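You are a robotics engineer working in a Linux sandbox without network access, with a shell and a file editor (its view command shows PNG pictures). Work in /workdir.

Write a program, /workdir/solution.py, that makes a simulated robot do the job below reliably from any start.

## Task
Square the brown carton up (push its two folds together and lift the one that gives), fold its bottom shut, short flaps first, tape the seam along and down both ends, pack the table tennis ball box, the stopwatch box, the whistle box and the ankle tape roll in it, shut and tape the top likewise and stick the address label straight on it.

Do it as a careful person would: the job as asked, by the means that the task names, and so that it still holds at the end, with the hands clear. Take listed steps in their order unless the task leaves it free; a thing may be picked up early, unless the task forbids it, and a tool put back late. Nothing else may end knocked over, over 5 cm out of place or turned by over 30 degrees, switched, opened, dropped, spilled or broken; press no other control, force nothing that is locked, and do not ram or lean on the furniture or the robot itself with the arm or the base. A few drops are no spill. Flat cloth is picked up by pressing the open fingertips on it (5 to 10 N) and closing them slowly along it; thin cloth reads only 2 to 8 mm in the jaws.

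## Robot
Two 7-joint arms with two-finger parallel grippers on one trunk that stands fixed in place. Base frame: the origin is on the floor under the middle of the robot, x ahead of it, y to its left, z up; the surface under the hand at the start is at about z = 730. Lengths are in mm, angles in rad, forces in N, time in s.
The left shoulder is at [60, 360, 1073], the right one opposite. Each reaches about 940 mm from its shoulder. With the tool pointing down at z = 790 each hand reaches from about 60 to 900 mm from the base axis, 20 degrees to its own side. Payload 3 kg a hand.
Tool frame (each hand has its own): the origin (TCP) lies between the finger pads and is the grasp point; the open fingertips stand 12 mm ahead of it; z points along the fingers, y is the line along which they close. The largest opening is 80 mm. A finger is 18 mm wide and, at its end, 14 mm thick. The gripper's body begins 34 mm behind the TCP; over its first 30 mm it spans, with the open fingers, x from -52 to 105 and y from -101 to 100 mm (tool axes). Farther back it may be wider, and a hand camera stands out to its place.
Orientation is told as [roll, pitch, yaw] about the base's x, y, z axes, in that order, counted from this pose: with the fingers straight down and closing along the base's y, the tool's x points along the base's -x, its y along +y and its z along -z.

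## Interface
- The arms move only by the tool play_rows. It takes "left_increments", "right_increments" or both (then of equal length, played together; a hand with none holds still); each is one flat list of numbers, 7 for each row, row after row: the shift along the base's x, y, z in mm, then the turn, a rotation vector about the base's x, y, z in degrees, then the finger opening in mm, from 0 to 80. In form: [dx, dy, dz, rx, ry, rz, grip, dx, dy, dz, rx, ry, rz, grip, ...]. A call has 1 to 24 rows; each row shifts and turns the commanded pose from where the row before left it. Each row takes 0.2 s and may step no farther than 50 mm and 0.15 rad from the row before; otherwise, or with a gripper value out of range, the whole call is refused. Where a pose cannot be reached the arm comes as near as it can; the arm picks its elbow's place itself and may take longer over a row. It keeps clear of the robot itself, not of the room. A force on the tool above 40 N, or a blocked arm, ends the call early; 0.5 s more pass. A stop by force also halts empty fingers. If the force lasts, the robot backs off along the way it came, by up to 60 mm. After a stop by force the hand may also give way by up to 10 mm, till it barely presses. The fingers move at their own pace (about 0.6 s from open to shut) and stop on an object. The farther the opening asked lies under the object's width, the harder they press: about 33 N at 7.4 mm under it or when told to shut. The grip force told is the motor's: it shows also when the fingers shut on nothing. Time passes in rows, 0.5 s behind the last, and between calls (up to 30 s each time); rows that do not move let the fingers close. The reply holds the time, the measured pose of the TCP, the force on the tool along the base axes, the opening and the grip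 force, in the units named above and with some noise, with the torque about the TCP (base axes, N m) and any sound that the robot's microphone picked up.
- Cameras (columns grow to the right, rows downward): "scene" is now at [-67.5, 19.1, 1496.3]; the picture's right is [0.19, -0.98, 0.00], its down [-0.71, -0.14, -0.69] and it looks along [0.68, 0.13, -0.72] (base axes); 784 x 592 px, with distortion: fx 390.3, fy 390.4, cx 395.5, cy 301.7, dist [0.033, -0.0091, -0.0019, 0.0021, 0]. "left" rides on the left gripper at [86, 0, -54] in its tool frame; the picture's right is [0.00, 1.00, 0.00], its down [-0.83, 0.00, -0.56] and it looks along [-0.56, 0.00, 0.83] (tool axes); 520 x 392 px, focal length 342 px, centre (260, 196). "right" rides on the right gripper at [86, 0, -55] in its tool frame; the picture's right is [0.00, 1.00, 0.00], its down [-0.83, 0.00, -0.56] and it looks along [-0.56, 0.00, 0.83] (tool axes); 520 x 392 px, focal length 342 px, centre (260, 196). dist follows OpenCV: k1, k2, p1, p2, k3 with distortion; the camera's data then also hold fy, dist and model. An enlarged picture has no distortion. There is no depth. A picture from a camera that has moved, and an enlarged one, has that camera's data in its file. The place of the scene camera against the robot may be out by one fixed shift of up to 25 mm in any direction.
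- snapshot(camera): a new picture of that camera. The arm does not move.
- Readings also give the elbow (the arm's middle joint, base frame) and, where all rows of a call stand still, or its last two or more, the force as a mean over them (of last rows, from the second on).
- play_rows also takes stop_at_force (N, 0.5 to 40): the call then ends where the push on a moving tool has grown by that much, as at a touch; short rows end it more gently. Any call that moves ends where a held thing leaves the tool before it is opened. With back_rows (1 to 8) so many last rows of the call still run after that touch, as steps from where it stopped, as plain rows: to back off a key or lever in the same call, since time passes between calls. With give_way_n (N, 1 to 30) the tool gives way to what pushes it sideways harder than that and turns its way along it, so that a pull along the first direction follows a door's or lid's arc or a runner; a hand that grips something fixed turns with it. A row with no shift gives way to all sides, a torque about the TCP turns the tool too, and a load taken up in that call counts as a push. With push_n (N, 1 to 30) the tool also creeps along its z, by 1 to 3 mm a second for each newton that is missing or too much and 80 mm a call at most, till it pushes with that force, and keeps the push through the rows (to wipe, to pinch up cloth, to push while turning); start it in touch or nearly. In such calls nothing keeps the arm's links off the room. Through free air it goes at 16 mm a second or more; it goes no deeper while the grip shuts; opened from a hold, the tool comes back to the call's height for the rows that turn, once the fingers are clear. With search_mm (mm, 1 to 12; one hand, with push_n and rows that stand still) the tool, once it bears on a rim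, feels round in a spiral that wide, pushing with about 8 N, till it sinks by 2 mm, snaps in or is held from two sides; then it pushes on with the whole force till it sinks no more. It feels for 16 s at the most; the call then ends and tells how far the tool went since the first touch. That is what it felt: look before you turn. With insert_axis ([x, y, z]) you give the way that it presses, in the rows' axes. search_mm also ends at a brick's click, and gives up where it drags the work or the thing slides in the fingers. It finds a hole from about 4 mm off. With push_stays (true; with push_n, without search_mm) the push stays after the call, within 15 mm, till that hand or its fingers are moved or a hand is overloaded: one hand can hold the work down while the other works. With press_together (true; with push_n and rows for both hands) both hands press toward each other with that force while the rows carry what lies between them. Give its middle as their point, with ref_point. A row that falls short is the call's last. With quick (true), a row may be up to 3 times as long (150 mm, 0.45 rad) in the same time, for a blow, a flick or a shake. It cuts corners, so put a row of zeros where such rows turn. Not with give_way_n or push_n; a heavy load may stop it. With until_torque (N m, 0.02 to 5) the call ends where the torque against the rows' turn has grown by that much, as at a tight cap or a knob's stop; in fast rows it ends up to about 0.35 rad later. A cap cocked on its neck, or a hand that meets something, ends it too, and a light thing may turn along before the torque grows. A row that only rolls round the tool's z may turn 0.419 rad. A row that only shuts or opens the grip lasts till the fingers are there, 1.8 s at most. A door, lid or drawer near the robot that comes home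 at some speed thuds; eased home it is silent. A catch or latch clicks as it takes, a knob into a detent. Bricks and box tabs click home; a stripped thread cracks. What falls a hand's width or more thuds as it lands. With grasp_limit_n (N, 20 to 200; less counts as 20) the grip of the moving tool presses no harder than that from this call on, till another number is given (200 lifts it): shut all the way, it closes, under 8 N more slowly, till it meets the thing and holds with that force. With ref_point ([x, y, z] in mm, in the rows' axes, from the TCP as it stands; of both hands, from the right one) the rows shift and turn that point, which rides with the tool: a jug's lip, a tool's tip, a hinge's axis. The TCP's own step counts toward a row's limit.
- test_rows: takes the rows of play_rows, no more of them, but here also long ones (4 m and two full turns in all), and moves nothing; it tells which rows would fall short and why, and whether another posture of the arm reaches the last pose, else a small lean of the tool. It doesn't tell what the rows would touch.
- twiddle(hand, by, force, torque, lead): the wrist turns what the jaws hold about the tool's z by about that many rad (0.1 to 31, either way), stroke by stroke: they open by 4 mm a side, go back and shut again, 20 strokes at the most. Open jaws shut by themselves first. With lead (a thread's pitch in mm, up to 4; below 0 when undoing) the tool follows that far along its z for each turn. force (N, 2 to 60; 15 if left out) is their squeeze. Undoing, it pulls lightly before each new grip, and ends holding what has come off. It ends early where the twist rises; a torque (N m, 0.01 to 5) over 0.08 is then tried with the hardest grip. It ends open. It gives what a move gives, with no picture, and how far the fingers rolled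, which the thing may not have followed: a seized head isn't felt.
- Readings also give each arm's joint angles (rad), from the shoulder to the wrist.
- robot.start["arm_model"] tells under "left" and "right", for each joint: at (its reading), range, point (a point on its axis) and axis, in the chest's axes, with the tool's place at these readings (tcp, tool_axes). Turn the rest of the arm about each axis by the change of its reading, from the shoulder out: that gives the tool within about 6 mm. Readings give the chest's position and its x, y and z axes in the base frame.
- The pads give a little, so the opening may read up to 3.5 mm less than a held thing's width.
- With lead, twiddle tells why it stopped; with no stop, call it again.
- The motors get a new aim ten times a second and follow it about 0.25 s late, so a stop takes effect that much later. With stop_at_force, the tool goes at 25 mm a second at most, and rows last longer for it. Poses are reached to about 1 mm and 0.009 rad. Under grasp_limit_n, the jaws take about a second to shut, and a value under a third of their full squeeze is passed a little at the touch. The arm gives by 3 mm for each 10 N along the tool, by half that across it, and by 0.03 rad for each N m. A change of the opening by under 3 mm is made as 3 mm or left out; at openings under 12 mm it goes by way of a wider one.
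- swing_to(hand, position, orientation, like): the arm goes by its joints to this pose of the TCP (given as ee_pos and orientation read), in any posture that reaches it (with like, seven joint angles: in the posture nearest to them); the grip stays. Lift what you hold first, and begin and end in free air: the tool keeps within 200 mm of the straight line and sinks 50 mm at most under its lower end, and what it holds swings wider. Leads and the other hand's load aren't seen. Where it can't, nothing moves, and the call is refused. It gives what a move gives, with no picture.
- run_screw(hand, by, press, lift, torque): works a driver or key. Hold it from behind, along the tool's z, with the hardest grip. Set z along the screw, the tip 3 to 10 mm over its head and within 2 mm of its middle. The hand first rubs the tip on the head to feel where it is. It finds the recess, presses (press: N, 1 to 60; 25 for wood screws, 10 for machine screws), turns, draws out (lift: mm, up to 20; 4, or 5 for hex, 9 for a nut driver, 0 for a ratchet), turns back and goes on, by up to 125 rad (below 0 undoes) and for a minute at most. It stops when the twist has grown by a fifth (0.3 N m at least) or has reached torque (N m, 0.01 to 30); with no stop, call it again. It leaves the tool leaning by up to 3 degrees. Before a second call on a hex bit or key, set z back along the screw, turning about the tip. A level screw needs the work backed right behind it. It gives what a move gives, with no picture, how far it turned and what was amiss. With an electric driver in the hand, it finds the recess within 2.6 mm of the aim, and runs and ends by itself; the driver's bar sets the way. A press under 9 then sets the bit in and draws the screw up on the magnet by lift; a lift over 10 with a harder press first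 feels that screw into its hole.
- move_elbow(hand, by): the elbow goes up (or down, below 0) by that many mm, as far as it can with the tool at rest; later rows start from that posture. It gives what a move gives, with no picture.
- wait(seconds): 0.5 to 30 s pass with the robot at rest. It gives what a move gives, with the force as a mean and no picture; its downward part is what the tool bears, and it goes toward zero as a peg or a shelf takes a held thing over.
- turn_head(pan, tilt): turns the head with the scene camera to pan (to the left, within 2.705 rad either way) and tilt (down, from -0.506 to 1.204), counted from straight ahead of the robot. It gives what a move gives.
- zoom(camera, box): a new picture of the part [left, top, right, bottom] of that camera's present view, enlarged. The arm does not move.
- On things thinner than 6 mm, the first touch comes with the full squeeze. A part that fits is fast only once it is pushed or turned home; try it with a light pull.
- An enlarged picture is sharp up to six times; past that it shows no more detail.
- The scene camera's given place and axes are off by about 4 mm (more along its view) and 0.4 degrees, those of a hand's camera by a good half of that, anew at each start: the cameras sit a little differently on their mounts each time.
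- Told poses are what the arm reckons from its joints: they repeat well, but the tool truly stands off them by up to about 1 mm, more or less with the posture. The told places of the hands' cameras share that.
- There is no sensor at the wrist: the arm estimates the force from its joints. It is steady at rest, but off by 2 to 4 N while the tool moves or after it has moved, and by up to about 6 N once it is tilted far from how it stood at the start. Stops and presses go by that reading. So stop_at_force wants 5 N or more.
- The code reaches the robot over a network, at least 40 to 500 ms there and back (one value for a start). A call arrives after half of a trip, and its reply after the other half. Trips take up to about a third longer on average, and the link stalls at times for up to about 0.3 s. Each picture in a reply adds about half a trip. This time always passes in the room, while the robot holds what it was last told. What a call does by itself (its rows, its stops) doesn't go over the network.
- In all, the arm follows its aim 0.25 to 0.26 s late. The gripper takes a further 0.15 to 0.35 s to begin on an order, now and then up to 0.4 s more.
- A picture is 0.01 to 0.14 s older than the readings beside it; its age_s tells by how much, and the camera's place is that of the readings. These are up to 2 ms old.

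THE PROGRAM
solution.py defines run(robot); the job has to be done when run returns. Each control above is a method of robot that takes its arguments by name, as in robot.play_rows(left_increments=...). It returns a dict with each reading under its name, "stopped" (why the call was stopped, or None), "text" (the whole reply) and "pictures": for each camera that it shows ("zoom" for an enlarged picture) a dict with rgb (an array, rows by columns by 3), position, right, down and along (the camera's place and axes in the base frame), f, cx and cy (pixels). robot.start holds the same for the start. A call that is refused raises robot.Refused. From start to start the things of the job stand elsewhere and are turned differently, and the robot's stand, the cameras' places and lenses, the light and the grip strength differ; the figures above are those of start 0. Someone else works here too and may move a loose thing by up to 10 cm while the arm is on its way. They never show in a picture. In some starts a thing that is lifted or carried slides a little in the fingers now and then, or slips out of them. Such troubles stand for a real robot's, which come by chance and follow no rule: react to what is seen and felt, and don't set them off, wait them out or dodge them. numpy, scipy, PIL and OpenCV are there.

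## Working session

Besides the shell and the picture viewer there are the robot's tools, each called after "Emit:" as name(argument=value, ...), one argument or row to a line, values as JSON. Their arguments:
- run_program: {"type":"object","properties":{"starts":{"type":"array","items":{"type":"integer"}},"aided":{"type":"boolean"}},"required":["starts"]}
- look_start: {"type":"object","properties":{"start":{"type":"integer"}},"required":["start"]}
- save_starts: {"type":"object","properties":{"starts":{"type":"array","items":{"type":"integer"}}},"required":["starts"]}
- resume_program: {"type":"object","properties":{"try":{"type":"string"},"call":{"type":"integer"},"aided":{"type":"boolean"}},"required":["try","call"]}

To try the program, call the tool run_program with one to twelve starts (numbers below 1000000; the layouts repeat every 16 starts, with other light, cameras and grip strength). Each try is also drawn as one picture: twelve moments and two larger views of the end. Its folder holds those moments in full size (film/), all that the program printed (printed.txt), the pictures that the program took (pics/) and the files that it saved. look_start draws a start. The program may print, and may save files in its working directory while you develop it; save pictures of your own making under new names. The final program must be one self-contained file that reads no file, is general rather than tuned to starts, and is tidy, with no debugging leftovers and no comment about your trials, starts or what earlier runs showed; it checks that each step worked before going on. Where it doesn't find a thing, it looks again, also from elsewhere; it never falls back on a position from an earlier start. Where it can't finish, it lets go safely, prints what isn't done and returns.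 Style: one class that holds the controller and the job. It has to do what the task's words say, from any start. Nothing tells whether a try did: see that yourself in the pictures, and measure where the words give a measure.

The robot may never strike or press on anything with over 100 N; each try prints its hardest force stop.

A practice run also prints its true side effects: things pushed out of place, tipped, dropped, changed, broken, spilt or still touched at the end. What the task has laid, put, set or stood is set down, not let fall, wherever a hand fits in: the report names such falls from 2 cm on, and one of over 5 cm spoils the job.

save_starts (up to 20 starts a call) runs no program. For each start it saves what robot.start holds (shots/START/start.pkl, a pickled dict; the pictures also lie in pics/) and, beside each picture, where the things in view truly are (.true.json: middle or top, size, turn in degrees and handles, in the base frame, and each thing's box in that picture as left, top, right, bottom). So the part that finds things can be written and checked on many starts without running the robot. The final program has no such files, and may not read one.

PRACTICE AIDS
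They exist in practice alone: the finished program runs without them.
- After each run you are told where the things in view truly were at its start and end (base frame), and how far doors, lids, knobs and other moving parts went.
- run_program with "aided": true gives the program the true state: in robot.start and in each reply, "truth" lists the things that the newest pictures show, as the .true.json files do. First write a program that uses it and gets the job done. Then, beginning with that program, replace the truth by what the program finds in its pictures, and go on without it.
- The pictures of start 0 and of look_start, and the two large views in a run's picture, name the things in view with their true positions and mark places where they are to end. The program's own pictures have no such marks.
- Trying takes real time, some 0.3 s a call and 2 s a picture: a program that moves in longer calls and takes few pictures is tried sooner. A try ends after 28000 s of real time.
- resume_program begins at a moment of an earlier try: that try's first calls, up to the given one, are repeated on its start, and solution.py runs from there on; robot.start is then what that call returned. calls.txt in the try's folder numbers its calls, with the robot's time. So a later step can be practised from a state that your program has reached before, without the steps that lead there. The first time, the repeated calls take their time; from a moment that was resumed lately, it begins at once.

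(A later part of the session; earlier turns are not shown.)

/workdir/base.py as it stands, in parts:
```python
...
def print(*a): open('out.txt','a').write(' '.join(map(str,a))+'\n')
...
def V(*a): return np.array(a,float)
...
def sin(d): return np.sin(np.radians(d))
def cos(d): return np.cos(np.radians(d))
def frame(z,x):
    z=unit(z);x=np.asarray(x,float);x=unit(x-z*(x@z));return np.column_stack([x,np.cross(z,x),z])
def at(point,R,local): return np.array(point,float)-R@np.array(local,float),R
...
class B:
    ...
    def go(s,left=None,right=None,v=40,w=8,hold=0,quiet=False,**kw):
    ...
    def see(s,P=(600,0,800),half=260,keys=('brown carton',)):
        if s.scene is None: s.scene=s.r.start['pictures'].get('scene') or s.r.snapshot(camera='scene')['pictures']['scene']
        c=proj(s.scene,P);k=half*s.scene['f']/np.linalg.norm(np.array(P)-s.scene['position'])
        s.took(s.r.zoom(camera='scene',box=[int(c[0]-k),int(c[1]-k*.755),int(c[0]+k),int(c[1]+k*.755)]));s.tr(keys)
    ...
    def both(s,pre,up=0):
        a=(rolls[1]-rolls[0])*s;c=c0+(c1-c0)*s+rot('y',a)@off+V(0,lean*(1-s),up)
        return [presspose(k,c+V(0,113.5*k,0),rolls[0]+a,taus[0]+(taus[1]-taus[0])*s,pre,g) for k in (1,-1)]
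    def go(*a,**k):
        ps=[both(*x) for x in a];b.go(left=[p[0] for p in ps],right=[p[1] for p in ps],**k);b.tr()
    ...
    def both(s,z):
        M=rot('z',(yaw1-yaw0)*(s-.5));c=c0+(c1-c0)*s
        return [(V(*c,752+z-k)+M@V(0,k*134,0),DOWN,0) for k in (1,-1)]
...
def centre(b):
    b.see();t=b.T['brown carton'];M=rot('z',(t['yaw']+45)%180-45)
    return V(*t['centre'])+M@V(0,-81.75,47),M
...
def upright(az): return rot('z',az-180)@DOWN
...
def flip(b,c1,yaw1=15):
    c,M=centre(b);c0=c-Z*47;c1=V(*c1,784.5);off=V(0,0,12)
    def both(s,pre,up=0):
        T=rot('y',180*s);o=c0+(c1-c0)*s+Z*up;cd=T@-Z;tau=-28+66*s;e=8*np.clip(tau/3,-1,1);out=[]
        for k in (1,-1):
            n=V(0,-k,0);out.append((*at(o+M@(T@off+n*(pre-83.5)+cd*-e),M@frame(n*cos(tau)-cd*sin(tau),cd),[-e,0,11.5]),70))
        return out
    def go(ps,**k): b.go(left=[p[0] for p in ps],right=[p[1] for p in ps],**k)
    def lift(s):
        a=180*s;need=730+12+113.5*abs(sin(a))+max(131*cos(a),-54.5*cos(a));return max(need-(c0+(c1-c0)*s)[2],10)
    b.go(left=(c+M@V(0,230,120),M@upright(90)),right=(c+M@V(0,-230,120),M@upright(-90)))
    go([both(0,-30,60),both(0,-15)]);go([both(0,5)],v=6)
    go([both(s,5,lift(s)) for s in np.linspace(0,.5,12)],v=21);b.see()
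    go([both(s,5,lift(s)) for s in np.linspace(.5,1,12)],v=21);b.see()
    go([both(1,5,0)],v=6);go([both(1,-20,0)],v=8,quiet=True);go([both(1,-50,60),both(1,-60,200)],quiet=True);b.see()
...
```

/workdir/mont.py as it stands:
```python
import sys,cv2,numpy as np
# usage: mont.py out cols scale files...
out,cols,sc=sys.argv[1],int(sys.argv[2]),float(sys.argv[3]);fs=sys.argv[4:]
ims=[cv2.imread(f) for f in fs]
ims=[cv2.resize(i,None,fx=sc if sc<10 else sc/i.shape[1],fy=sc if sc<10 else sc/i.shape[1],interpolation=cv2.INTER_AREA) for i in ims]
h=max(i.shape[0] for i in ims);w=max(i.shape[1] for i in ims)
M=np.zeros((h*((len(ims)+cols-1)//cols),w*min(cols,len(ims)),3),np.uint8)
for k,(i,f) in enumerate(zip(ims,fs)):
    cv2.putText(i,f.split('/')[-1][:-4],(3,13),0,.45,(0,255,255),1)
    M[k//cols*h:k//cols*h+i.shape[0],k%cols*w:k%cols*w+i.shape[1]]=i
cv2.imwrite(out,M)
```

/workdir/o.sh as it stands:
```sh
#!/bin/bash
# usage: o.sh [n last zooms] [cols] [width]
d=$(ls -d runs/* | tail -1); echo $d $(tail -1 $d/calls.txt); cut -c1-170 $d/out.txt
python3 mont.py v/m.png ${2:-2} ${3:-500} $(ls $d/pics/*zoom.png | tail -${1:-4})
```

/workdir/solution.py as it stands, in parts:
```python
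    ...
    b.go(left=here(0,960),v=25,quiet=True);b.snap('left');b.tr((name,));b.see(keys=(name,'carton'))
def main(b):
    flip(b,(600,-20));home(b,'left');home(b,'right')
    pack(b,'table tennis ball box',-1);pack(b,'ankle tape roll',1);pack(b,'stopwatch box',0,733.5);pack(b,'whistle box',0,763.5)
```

View /workdir/v/m.png

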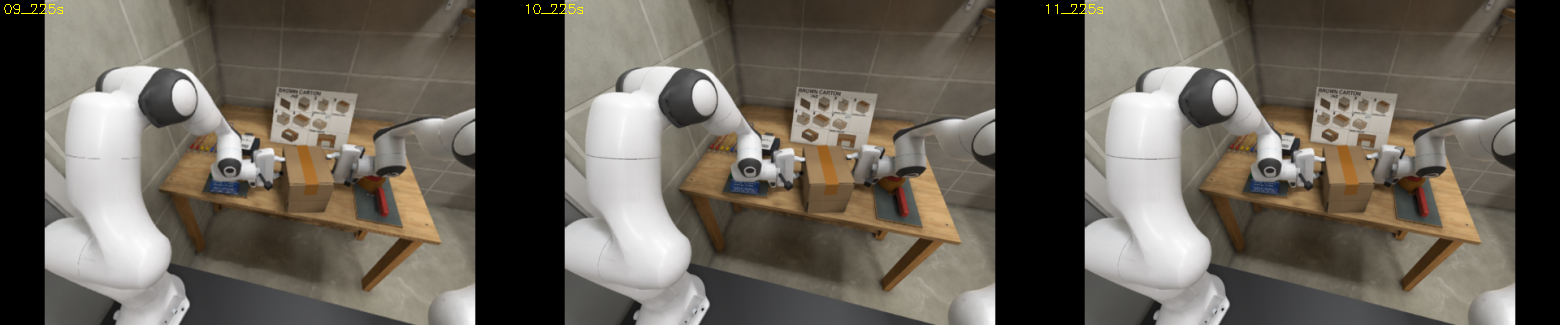

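```bash
cd /workdir && python3 - <<'EOF'
s=open('base.py').read()
s=s.replace("+cd*-e),M@frame(n*cos(tau)-cd*sin(tau),cd),[-e,0,11.5]),70))","+cd*e),M@frame(n*cos(tau)-cd*sin(tau),cd),[e,0,11.5]),70))")
s=s.replace("    go([both(s,5,lift(s)) for s in np.linspace(0,.5,12)],v=21);b.see()\n","    for s in np.linspace(0,.5,7): go([both(s,5,lift(s)+5)],v=20);b.see()\n")
open('base.py','w').write(s)
t=open('solution.py').read();t=t[t.rindex('def main(b):'):]
open('solution.py','w').write(s+t)
EOF
```

```text
(no output)
```

Emit:
resume_program(
  try="025_start1",
  call=126,
  aided=true,
)

```text
start 1: the program ran to its end; ended at 256 s after 35 calls; force stops 1, the hardest at 52 N; side effects: gear balls is still touched; parcel back bottom is still touched; picture: runs/027_start1/film.png
truly, at the start (base frame, mm): brown carton middle [658.0, 55.0, 732.0], turned -90.0 degrees; table tennis ball box middle [514.0, 314.0, 761.0], turned 95.0 degrees; brown carton inside top [613.0, 55.0, 813.0], turned -90.0 degrees; stopwatch box middle [590.0, 366.0, 755.0], turned 95.0 degrees; whistle box middle [595.0, 256.0, 754.0], turned 95.0 degrees; ankle tape roll middle [666.0, 293.0, 759.0], turned 95.0 degrees; address label middle [797.0, 295.0, 805.0], turned -90.0 degrees; gear board middle [589.0, 321.0, 735.0], turned 95.0 degrees; brown carton back bottom flap middle [567.0, -105.0, 741.0], turned to 0.0 degrees (shut 90.0, open 0.0); brown carton right bottom flap middle [571.0, -135.0, 735.0], turned to -0.0 degrees (shut 90.0, open 0.0); brown carton back wall middle [658.0, -105.0, 741.0], turned to 178.0 degrees (shut 90.0, open 0.0); brown carton front bottom flap middle [567.0, 55.0, 732.0], turned to 0.0 degrees (shut 90.0, open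 0.0); brown carton left bottom flap middle [571.0, 85.0, 738.0], turned to 0.0 degrees (shut 90.0, open 0.0); brown carton back top flap middle [749.0, -105.0, 741.0], turned to 0.0 degrees (shut 90.0, open 0.0); brown carton left wall middle [658.0, 85.0, 738.0], turned to 2.0 degrees (shut 90.0, open 0.0); red tape gun middle [661.0, -335.0, 769.0], turned 0.0 degrees
truly, at the end (base frame, mm): brown carton middle [571.0, 56.0, 861.0], turned -166.0 degrees; table tennis ball box middle [592.0, -29.0, 935.0], turned 104.0 degrees; brown carton inside top [590.0, -23.0, 906.0], turned -166.0 degrees; stopwatch box middle [590.0, 366.0, 755.0], turned 95.0 degrees; whistle box middle [595.0, 256.0, 754.0], turned 95.0 degrees; ankle tape roll middle [666.0, 293.0, 759.0], turned 95.0 degrees; address label middle [797.0, 295.0, 805.0], turned -90.0 degrees; brown carton back bottom flap middle [601.0, -63.0, 912.0], turned to 90.3 degrees (shut 90.0, open 0.0); brown carton front bottom flap middle [580.0, 16.0, 912.0], turned to 90.2 degrees (shut 90.0, open 0.0); brown carton right bottom flap middle [521.0, -40.0, 908.0], turned to 90.0 degrees (shut 90.0, open 0.0); brown carton back wall middle [610.0, -103.0, 861.0], turned to 89.8 degrees (shut 90.0, open 0.0); brown carton left wall middle [699.0, 3.0, 861.0], turned to 90.2 degrees (shut 90.0, open 0.0); brown carton right wall middle [482.0, -50.0, 861.0], turned to 90.2 degrees (shut 90.0, open 0.0); brown carton back top flap middle [610.0, -102.0, 770.0], turned to 1.4 degrees (shut 90.0, open 0.0); brown carton front top flap middle [571.0, 56.0, 770.0], turned to -0.2 degrees (shut 90.0, open 0.0); brown carton left top flap middle [699.0, 3.0, 774.0], turned to -0.0 degrees (shut 90.0, open 0.0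)
truly, parts that move: brown carton back bottom flap turns from 90 (shut) to 0 (open) degrees: 0 at the start, 0 to 90.3 on the way, 90.3 at the end; brown carton right bottom flap turns from 90 (shut) to 0 (open) degrees: -0 at the start, -0 to 90 on the way, 90 at the end; brown carton back wall turns from 90 (shut) to 0 (open) degrees: 178 at the start, 89.8 to 178 on the way, 89.8 at the end; brown carton front bottom flap turns from 90 (shut) to 0 (open) degrees: 0 at the start, 0 to 90.3 on the way, 90.2 at the end; brown carton left bottom flap turns from 90 (shut) to 0 (open) degrees: 0 at the start, 0 to 0 on the way, 0 at the end; brown carton back top flap turns from 90 (shut) to 0 (open) degrees: 0 at the start, -0.3 to 1.4 on the way, 1.4 at the end; brown carton left wall turns from 90 (shut) to 0 (open) degrees: 2 at the start, 2 to 90.2 on the way, 90.2 at the end; brown carton right wall turns from 90 (shut) to 0 (open) degrees: 90.2 at the start, 90.2 to 90.2 on the way, 90.2 at the end
```

```bash
cd /workdir && ./o.sh 8 4 350 | cut -c1-130
```

```text
runs/027_start1 161 256.0 s zoom
   T 211.0 C@[570, 57, 861]y-166.0t90
L [ 534.  201. 1028.] e [-0.   0.2  0.1] 0.5 F [-0.2, -0.5, 1.4] w 39.8 ey 339 [ 0.2 -0.1  0.1  2.3  0.   0.9 -1. ]
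R [ 645. -245. 1028.] e [-0.3  0.9 -0.1] 0.2 F [0.6, 0.2, -0.8] w 50.1 ey -339 [ 0.1  0.2  0.1  1.9 -0.   1.  -1.6]
L [563.  87. 879.] e [-0.3  0.3  0.2] 0.6 F [-0.4, -2.2, -0.5] w 69.7 ey 313 [ 0.2  0.4  0.1  2.3  1.8  0.8 -2.6]
R [ 617. -131.  879.] e [-1.1  0.7  0.8] 0.3 F [1.7, -1.2, 0.0] w 70.0 ey -373 [-0.2  0.6  0.3  1.9  1.   1.1 -2.4]
L [567.  67. 879.] e [-0.3  6.9 -1.3] 0.3 F [-3.5, 11.2, 1.4] w 69.7
R [ 612. -112.  879.] e [ 1.8 -5.9  0.3] 0.6 F [4.2, -13.5, -0.3] w 70.0
L [567.  67. 896.] e [ 0.1  7.1 -1.1] 0.2 F [-2.0, 9.1, -2.8] w 69.7
R [ 612. -112.  896.] e [ 1.8 -5.9 -0. ] 0.5 F [5.1, -12.4, -1.3] w 70.0
   T 219.8 C@[570, 58, 861]y-166.0t90
L [573.  68. 919.] e [ 0.3  5.6 -0.1] 0.6 F [-1.1, 6.2, -1.6] w 69.7
R [ 617. -111.  919.] e [ 1.9 -5.3  0.1] 0.9 F [3.2, -10.3, -1.0] w 70.0
   T 221.0 C@[570, 58, 861]y-166.0t90
L [577.  69. 931.] e [ 0.6  5.2 -0.7] 0.6 F [-3.5, 6.0, 0.7] w 69.7
R [ 621. -109.  931.] e [ 2.  -4.7 -0.2] 1.1 F [3.4, -10.5, -2.1] w 70.0
   T 222.2 C@[571, 58, 862]y-166.0t90
L [580.  69. 930.] e [1.1 6.4 2.2] 1.2 F [-0.4, 5.5, 7.7] w 69.2
R [ 624. -108.  930.] e [ 2.5 -5.2  3. ] 1.7 F [4.3, -12.3, 7.5] w 69.4
   T 223.5 C@[570, 58, 861]y-167.0t90
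L [582.  69. 917.] e [1.5 6.1 1.6] 0.9 F [0.8, 6.7, 4.9] w 69.2
R [ 626. -107.  917.] e [ 2.6 -5.2  2.5] 1.1 F [7.1, -11.3, 7.5] w 69.4
   T 224.7 C@[569, 58, 861]y-167.0t90
L [584.  69. 894.] e [0.5 6.5 2. ] 0.7 F [-2.2, 5.6, 6.7] w 68.9
R [ 627. -106.  894.] e [ 2.7 -5.5  1.9] 1.2 F [6.4, -11.3, 6.7] w 69.4
   T 226.0 C@[566, 57, 861]y-166.0t90
L [584.  69. 860.] e [0.8 6.5 1.5] 0.4 F [-3.5, 9.2, 8.6] w 69.4
R [ 627. -106.  860.] e [ 2.2 -6.   2.4] 0.4 F [5.9, -14.3, 3.8] w 70.3
   T 227.2 C@[564, 56, 861]y-166.0t90
L [578.  70. 793.] e [0.3 6.4 3.5] 2.2 F [-5.2, 11.1, 5.7] w 69.7 ey 329 [-0.   0.6  0.4  2.1  1.8  0.6  0.5]
R [ 622. -110.  793.] e [ 2.9 -6.7  4.4] 2.4 F [4.6, -15.3, 6.6] w 70.0 ey -325 [0.1 0.7 0.1 1.8 1.1 1.  0.7]
   T 232.7 C@[571, 57, 861]y-166.0t90
L [578.  70. 781.] e [0.9 6.6 3.6] 2.2 F [-1.7, 9.7, 8.9] w 69.7
R [ 622. -110.  781.] e [ 3.1 -6.6  4.4] 2.4 F [4.9, -15.5, 8.4] w 70.0
   T 237.3 C@[570, 58, 861]y-166.0t90
   T 242.5 table tennis ball box@[514, 314, 761]y95.0t0
L [514. 314. 775.] e [-0.3 -0.9  1. ] 0.2 F [0.8, -2.2, 2.8] w 40.0 ey 345 [ 0.1  0.4  0.1  2.4 -0.7  0.5 -0.8]
   T 250.0 C@[570, 58, 861]y-166.0t90
L [591. -27. 990.] e [-0.6 -0.8  0.9] 0.2 F [-1.1, -1.4, 0.0] w 40.0 ey 243 [ 0.4  0.6  0.4  1.5 -0.3  1.4 -0.5]
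   ! stopped in row 7 (left hand): the force on the tool passed its limit at 52 N (the readings are from after the stop); the comm
   T 255.9 C@[571, 56, 861]y-166.0t90
^^^^^^^^^^^^^^^^^^
  File "solution.py", line 238, in pack
    b.go(left=[here(0,850),here(x,z+10)],v=15);b.go(left=here(x,z),v=5);b.see(keys=(name,'carton'))
    ~~~~^^^^^^^^^^^^^^^^^^^^^^^^^^^^^^^^^^^^^^
  File "solution.py", line 72, in go
    if 'stop_at_force' not in kw: s.see();raise Exception('stopped')
                                          ^^^^^^^^^^^^^^^^^^^^^^^^^^
Exception: stopped
```

View /workdir/v/m.png

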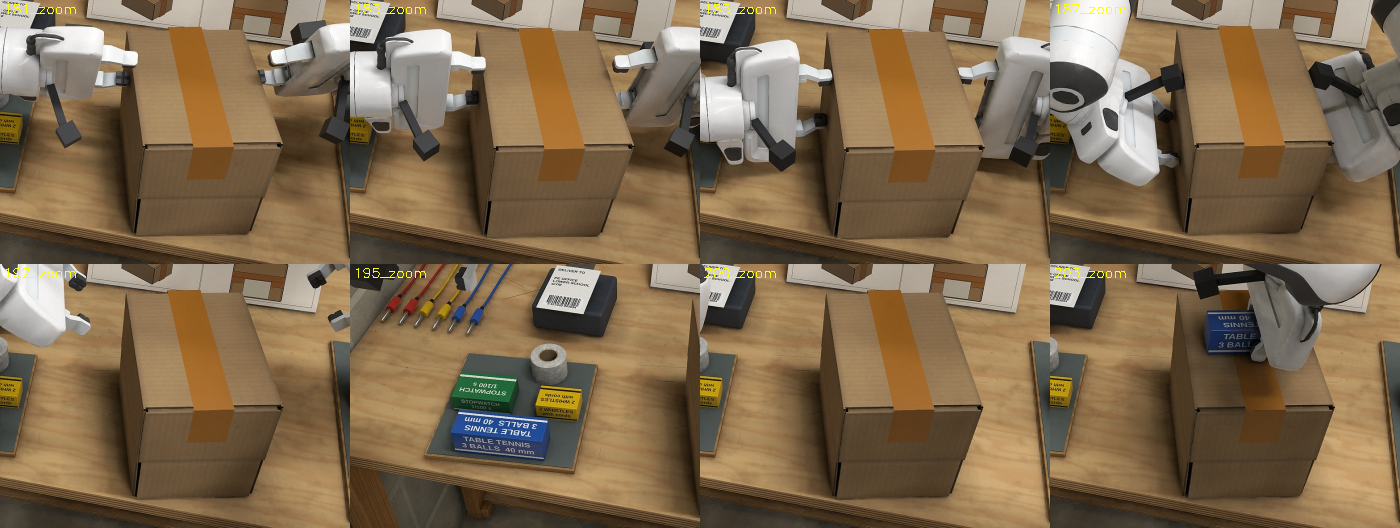

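```bash
cd /workdir && cat base.py > solution.py; cat >> solution.py <<'EOF'
def main(b):
    c,M=centre(b)
    def both(tau,pre,up=0,g=70):
        cd=-Z;e=8*np.clip(tau/3,-1,1);out=[]
        for k in (1,-1):
            n=V(0,-k,0);out.append((*at(c+Z*(up-35)+M@(n*(pre-83.5)+cd*e),M@frame(n*cos(tau)-cd*sin(tau),cd),[e,0,11.5]),g))
        return out
    def go(ps,**k): b.go(left=[p[0] for p in ps],right=[p[1] for p in ps],**k)
    b.go(left=(c+M@V(0,230,120),M@upright(90)),right=(c+M@V(0,-230,120),M@upright(-90)),quiet=True)
    go([both(-28,-30,60),both(-28,-15)],quiet=True)
    for tau,v in ((-28,3),(-28,3),(-28,20),(-15,3)):
        print('--',tau,v)
        go([both(tau,-15)],quiet=True);go([both(tau,5)],v=6)
        for up in (6,15): go([both(tau,5,up)],v=v);b.see()
        go([both(tau,5)],v=6);go([both(tau,-15)],v=10,quiet=True)
EOF
```

```text
(no output)
```

Emit:
resume_program(
  try="025_start1",
  call=126,
  aided=true,
)

```text
start 1: the program ran to its end; ended at 246 s after 36 calls; force stops 0; side effects: none; picture: runs/028_start1/film.png
truly, at the start (base frame, mm): brown carton middle [658.0, 55.0, 732.0], turned -90.0 degrees; table tennis ball box middle [514.0, 314.0, 761.0], turned 95.0 degrees; brown carton inside top [613.0, 55.0, 813.0], turned -90.0 degrees; stopwatch box middle [590.0, 366.0, 755.0], turned 95.0 degrees; whistle box middle [595.0, 256.0, 754.0], turned 95.0 degrees; ankle tape roll middle [666.0, 293.0, 759.0], turned 95.0 degrees; address label middle [797.0, 295.0, 805.0], turned -90.0 degrees; gear board middle [589.0, 321.0, 735.0], turned 95.0 degrees; brown carton back bottom flap middle [567.0, -105.0, 741.0], turned to 0.0 degrees (shut 90.0, open 0.0); brown carton right bottom flap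 middle [571.0, -135.0, 735.0], turned to -0.0 degrees (shut 90.0, open 0.0); brown carton back wall middle [658.0, -105.0, 741.0], turned to 178.0 degrees (shut 90.0, open 0.0); brown carton front bottom flap middle [567.0, 55.0, 732.0], turned to 0.0 degrees (shut 90.0, open 0.0); brown carton left bottom flap middle [571.0, 85.0, 738.0], turned to 0.0 degrees (shut 90.0, open 0.0); brown carton back top flap middle [749.0, -105.0, 741.0], turned to 0.0 degrees (shut 90.0, open 0.0); brown carton left wall middle [658.0, 85.0, 738.0], turned to 2.0 degrees (shut 90.0, open 0.0); red tape gun middle [661.0, -335.0, 769.0], turned 0.0 degrees
truly, at the end (base frame, mm): brown carton middle [569.0, 58.0, 861.0], turned -166.0 degrees; table tennis ball box middle [514.0, 314.0, 761.0], turned 95.0 degrees; brown carton inside top [589.0, -21.0, 906.0], turned -166.0 degrees; stopwatch box middle [590.0, 366.0, 755.0], turned 95.0 degrees; whistle box middle [595.0, 256.0, 754.0], turned 95.0 degrees; ankle tape roll middle [666.0, 293.0, 759.0], turned 95.0 degrees; address label middle [797.0, 295.0, 805.0], turned -90.0 degrees; brown carton back wall middle [610.0, -101.0, 861.0], turned to 89.8 degrees (shut 90.0, open 0.0); brown carton back bottom flap middle [600.0, -61.0, 912.0], turned to 90.2 degrees (shut 90.0, open 0.0); brown carton front bottom flap middle [579.0, 18.0, 912.0], turned to 90.2 degrees (shut 90.0, open 0.0); brown carton front top flap middle [570.0, 57.0, 770.0], turned to 1.3 degrees (shut 90.0, open 0.0); brown carton back top flap middle [610.0, -100.0, 770.0], turned to 0.7 degrees (shut 90.0, open 0.0); brown carton right bottom flap middle [521.0, -39.0, 908.0], turned to 89.9 degrees (shut 90.0, open 0.0); brown carton right wall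 middle [481.0, -49.0, 861.0], turned to 90.2 degrees (shut 90.0, open 0.0); brown carton left wall middle [698.0, 6.0, 861.0], turned to 90.2 degrees (shut 90.0, open 0.0); brown carton right top flap middle [481.0, -49.0, 774.0], turned to 0.0 degrees (shut 90.0, open 0.0)
truly, parts that move: brown carton back bottom flap turns from 90 (shut) to 0 (open) degrees: 0 at the start, 0 to 90.3 on the way, 90.2 at the end; brown carton right bottom flap turns from 90 (shut) to 0 (open) degrees: -0 at the start, -0 to 90 on the way, 89.9 at the end; brown carton back wall turns from 90 (shut) to 0 (open) degrees: 178 at the start, 89.8 to 178 on the way, 89.8 at the end; brown carton front bottom flap turns from 90 (shut) to 0 (open) degrees: 0 at the start, 0 to 90.3 on the way, 90.2 at the end; brown carton left bottom flap turns from 90 (shut) to 0 (open) degrees: 0 at the start, 0 to 0 on the way, 0 at the end; brown carton back top flap turns from 90 (shut) to 0 (open) degrees: 0 at the start, 0 to 0.7 on the way, 0.7 at the end; brown carton left wall turns from 90 (shut) to 0 (open) degrees: 2 at the start, 2 to 90.2 on the way, 90.2 at the end; brown carton right wall turns from 90 (shut) to 0 (open) degrees: 90.2 at the start, 90.2 to 90.2 on the way, 90.2 at the end
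```

```bash
cd /workdir && ./o.sh 8 4 350 | cut -c1-130
```

```text
runs/028_start1 162 246.3 s play_rows
   T 211.0 C@[570, 57, 861]y-166.0t90
-- -28 3
L [567.  67. 879.] e [ 0.1  6.9 -0.9] 0.2 F [-3.0, 10.6, -0.9] w 69.7
R [ 612. -112.  879.] e [ 1.9 -6.1  0.3] 0.6 F [5.1, -14.2, -0.6] w 70.0
L [567.  67. 885.] e [ 0.1  6.7 -1. ] 0.3 F [-2.0, 9.1, -3.1] w 69.7
R [ 612. -112.  885.] e [ 2.1 -5.9 -0.3] 0.6 F [4.5, -12.9, -2.0] w 70.0
   T 220.8 C@[570, 58, 861]y-166.0t90
L [567.  67. 894.] e [-0.   6.9 -0.9] 0.2 F [-2.8, 8.6, -2.2] w 69.7
R [ 612. -112.  894.] e [ 2.2 -6.   0.3] 0.5 F [5.1, -12.7, -1.6] w 70.0
   T 222.3 C@[570, 58, 861]y-166.0t90
L [567.  67. 879.] e [-0.3  6.7 -0.7] 0.2 F [-1.9, 7.1, 1.5] w 69.7
R [ 612. -112.  879.] e [ 2.  -6.   0.3] 0.5 F [4.2, -12.4, 1.5] w 70.0
-- -28 3
L [567.  67. 879.] e [-0.1  6.6 -1.2] 0.2 F [-1.3, 10.1, -2.1] w 69.7
R [ 612. -112.  879.] e [ 1.8 -6.1  0.2] 0.5 F [4.4, -13.2, -0.6] w 70.0
L [567.  67. 885.] e [ 0.4  6.7 -1. ] 0.2 F [-3.9, 9.1, -2.5] w 69.7
R [ 612. -112.  885.] e [ 2.  -6.3 -0. ] 0.5 F [4.6, -12.3, -2.0] w 70.0
   T 228.0 C@[570, 58, 861]y-166.0t90
L [567.  67. 894.] e [-0.4  6.8 -0.8] 0.3 F [-3.2, 7.4, -0.2] w 69.7
R [ 612. -112.  894.] e [ 2.2 -5.8  0.2] 0.5 F [4.2, -12.9, -1.4] w 70.0
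   T 229.5 C@[570, 58, 861]y-166.0t90
L [567.  67. 879.] e [-0.3  6.7 -0.9] 0.2 F [-5.1, 7.9, 1.5] w 69.7
R [ 612. -112.  879.] e [ 2.4 -5.9  0.4] 0.5 F [4.6, -11.5, 1.0] w 70.0
-- -28 20
L [567.  67. 879.] e [-0.3  6.7 -0.9] 0.2 F [-2.6, 9.4, 1.1] w 69.7
R [ 612. -112.  879.] e [ 2.1 -6.   0.7] 0.6 F [5.2, -13.4, -0.4] w 70.0
L [567.  67. 885.] e [ 0.1  7.  -0.7] 0.1 F [-3.0, 9.5, -1.4] w 69.7
R [ 612. -112.  885.] e [ 2.1 -5.7 -0.6] 0.6 F [4.1, -14.2, -1.3] w 70.0
   T 235.2 C@[570, 58, 861]y-166.0t90
L [567.  67. 894.] e [-0.3  7.1 -1.1] 0.2 F [-1.7, 9.1, -1.7] w 69.7
R [ 612. -112.  894.] e [ 1.3 -5.9  0.1] 0.5 F [3.9, -14.0, -2.0] w 70.0
   T 236.4 C@[570, 58, 861]y-166.0t90
L [567.  67. 879.] e [-0.2  6.4 -0.3] 0.2 F [-2.3, 8.5, 0.3] w 69.7
R [ 612. -112.  879.] e [ 1.9 -6.4  0.2] 0.6 F [4.9, -13.3, 0.5] w 70.0
-- -15 3
L [568.  67. 876.] e [-0.8  6.1  0.4] 0.2 F [-4.4, 11.2, 3.2] w 69.4
R [ 612. -111.  876.] e [ 1.7 -6.4  0.2] 0.3 F [5.1, -16.5, -0.4] w 70.0
L [568.  67. 882.] e [-0.4  6.3 -1.6] 0.2 F [-4.2, 9.5, -0.4] w 69.4
R [ 612. -111.  882.] e [ 2.2 -6.2  0.5] 0.4 F [5.3, -15.1, -2.5] w 70.0
   T 242.3 C@[572, 57, 865]y-166.0t89
L [568.  67. 891.] e [-0.7  6.5 -1.4] 0.2 F [-3.7, 8.1, -1.3] w 69.4
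R [ 612. -111.  891.] e [ 1.9 -6.1  0.1] 0.4 F [5.2, -13.7, -2.6] w 70.0
   T 243.8 C@[572, 58, 875]y-166.0t89
L [568.  67. 876.] e [-0.3  6.2  0.5] 0.3 F [-4.9, 9.2, 6.1] w 69.4
R [ 612. -111.  876.] e [ 2.3 -6.3  0.7] 0.3 F [5.1, -14.2, 0.6] w 70.0
```

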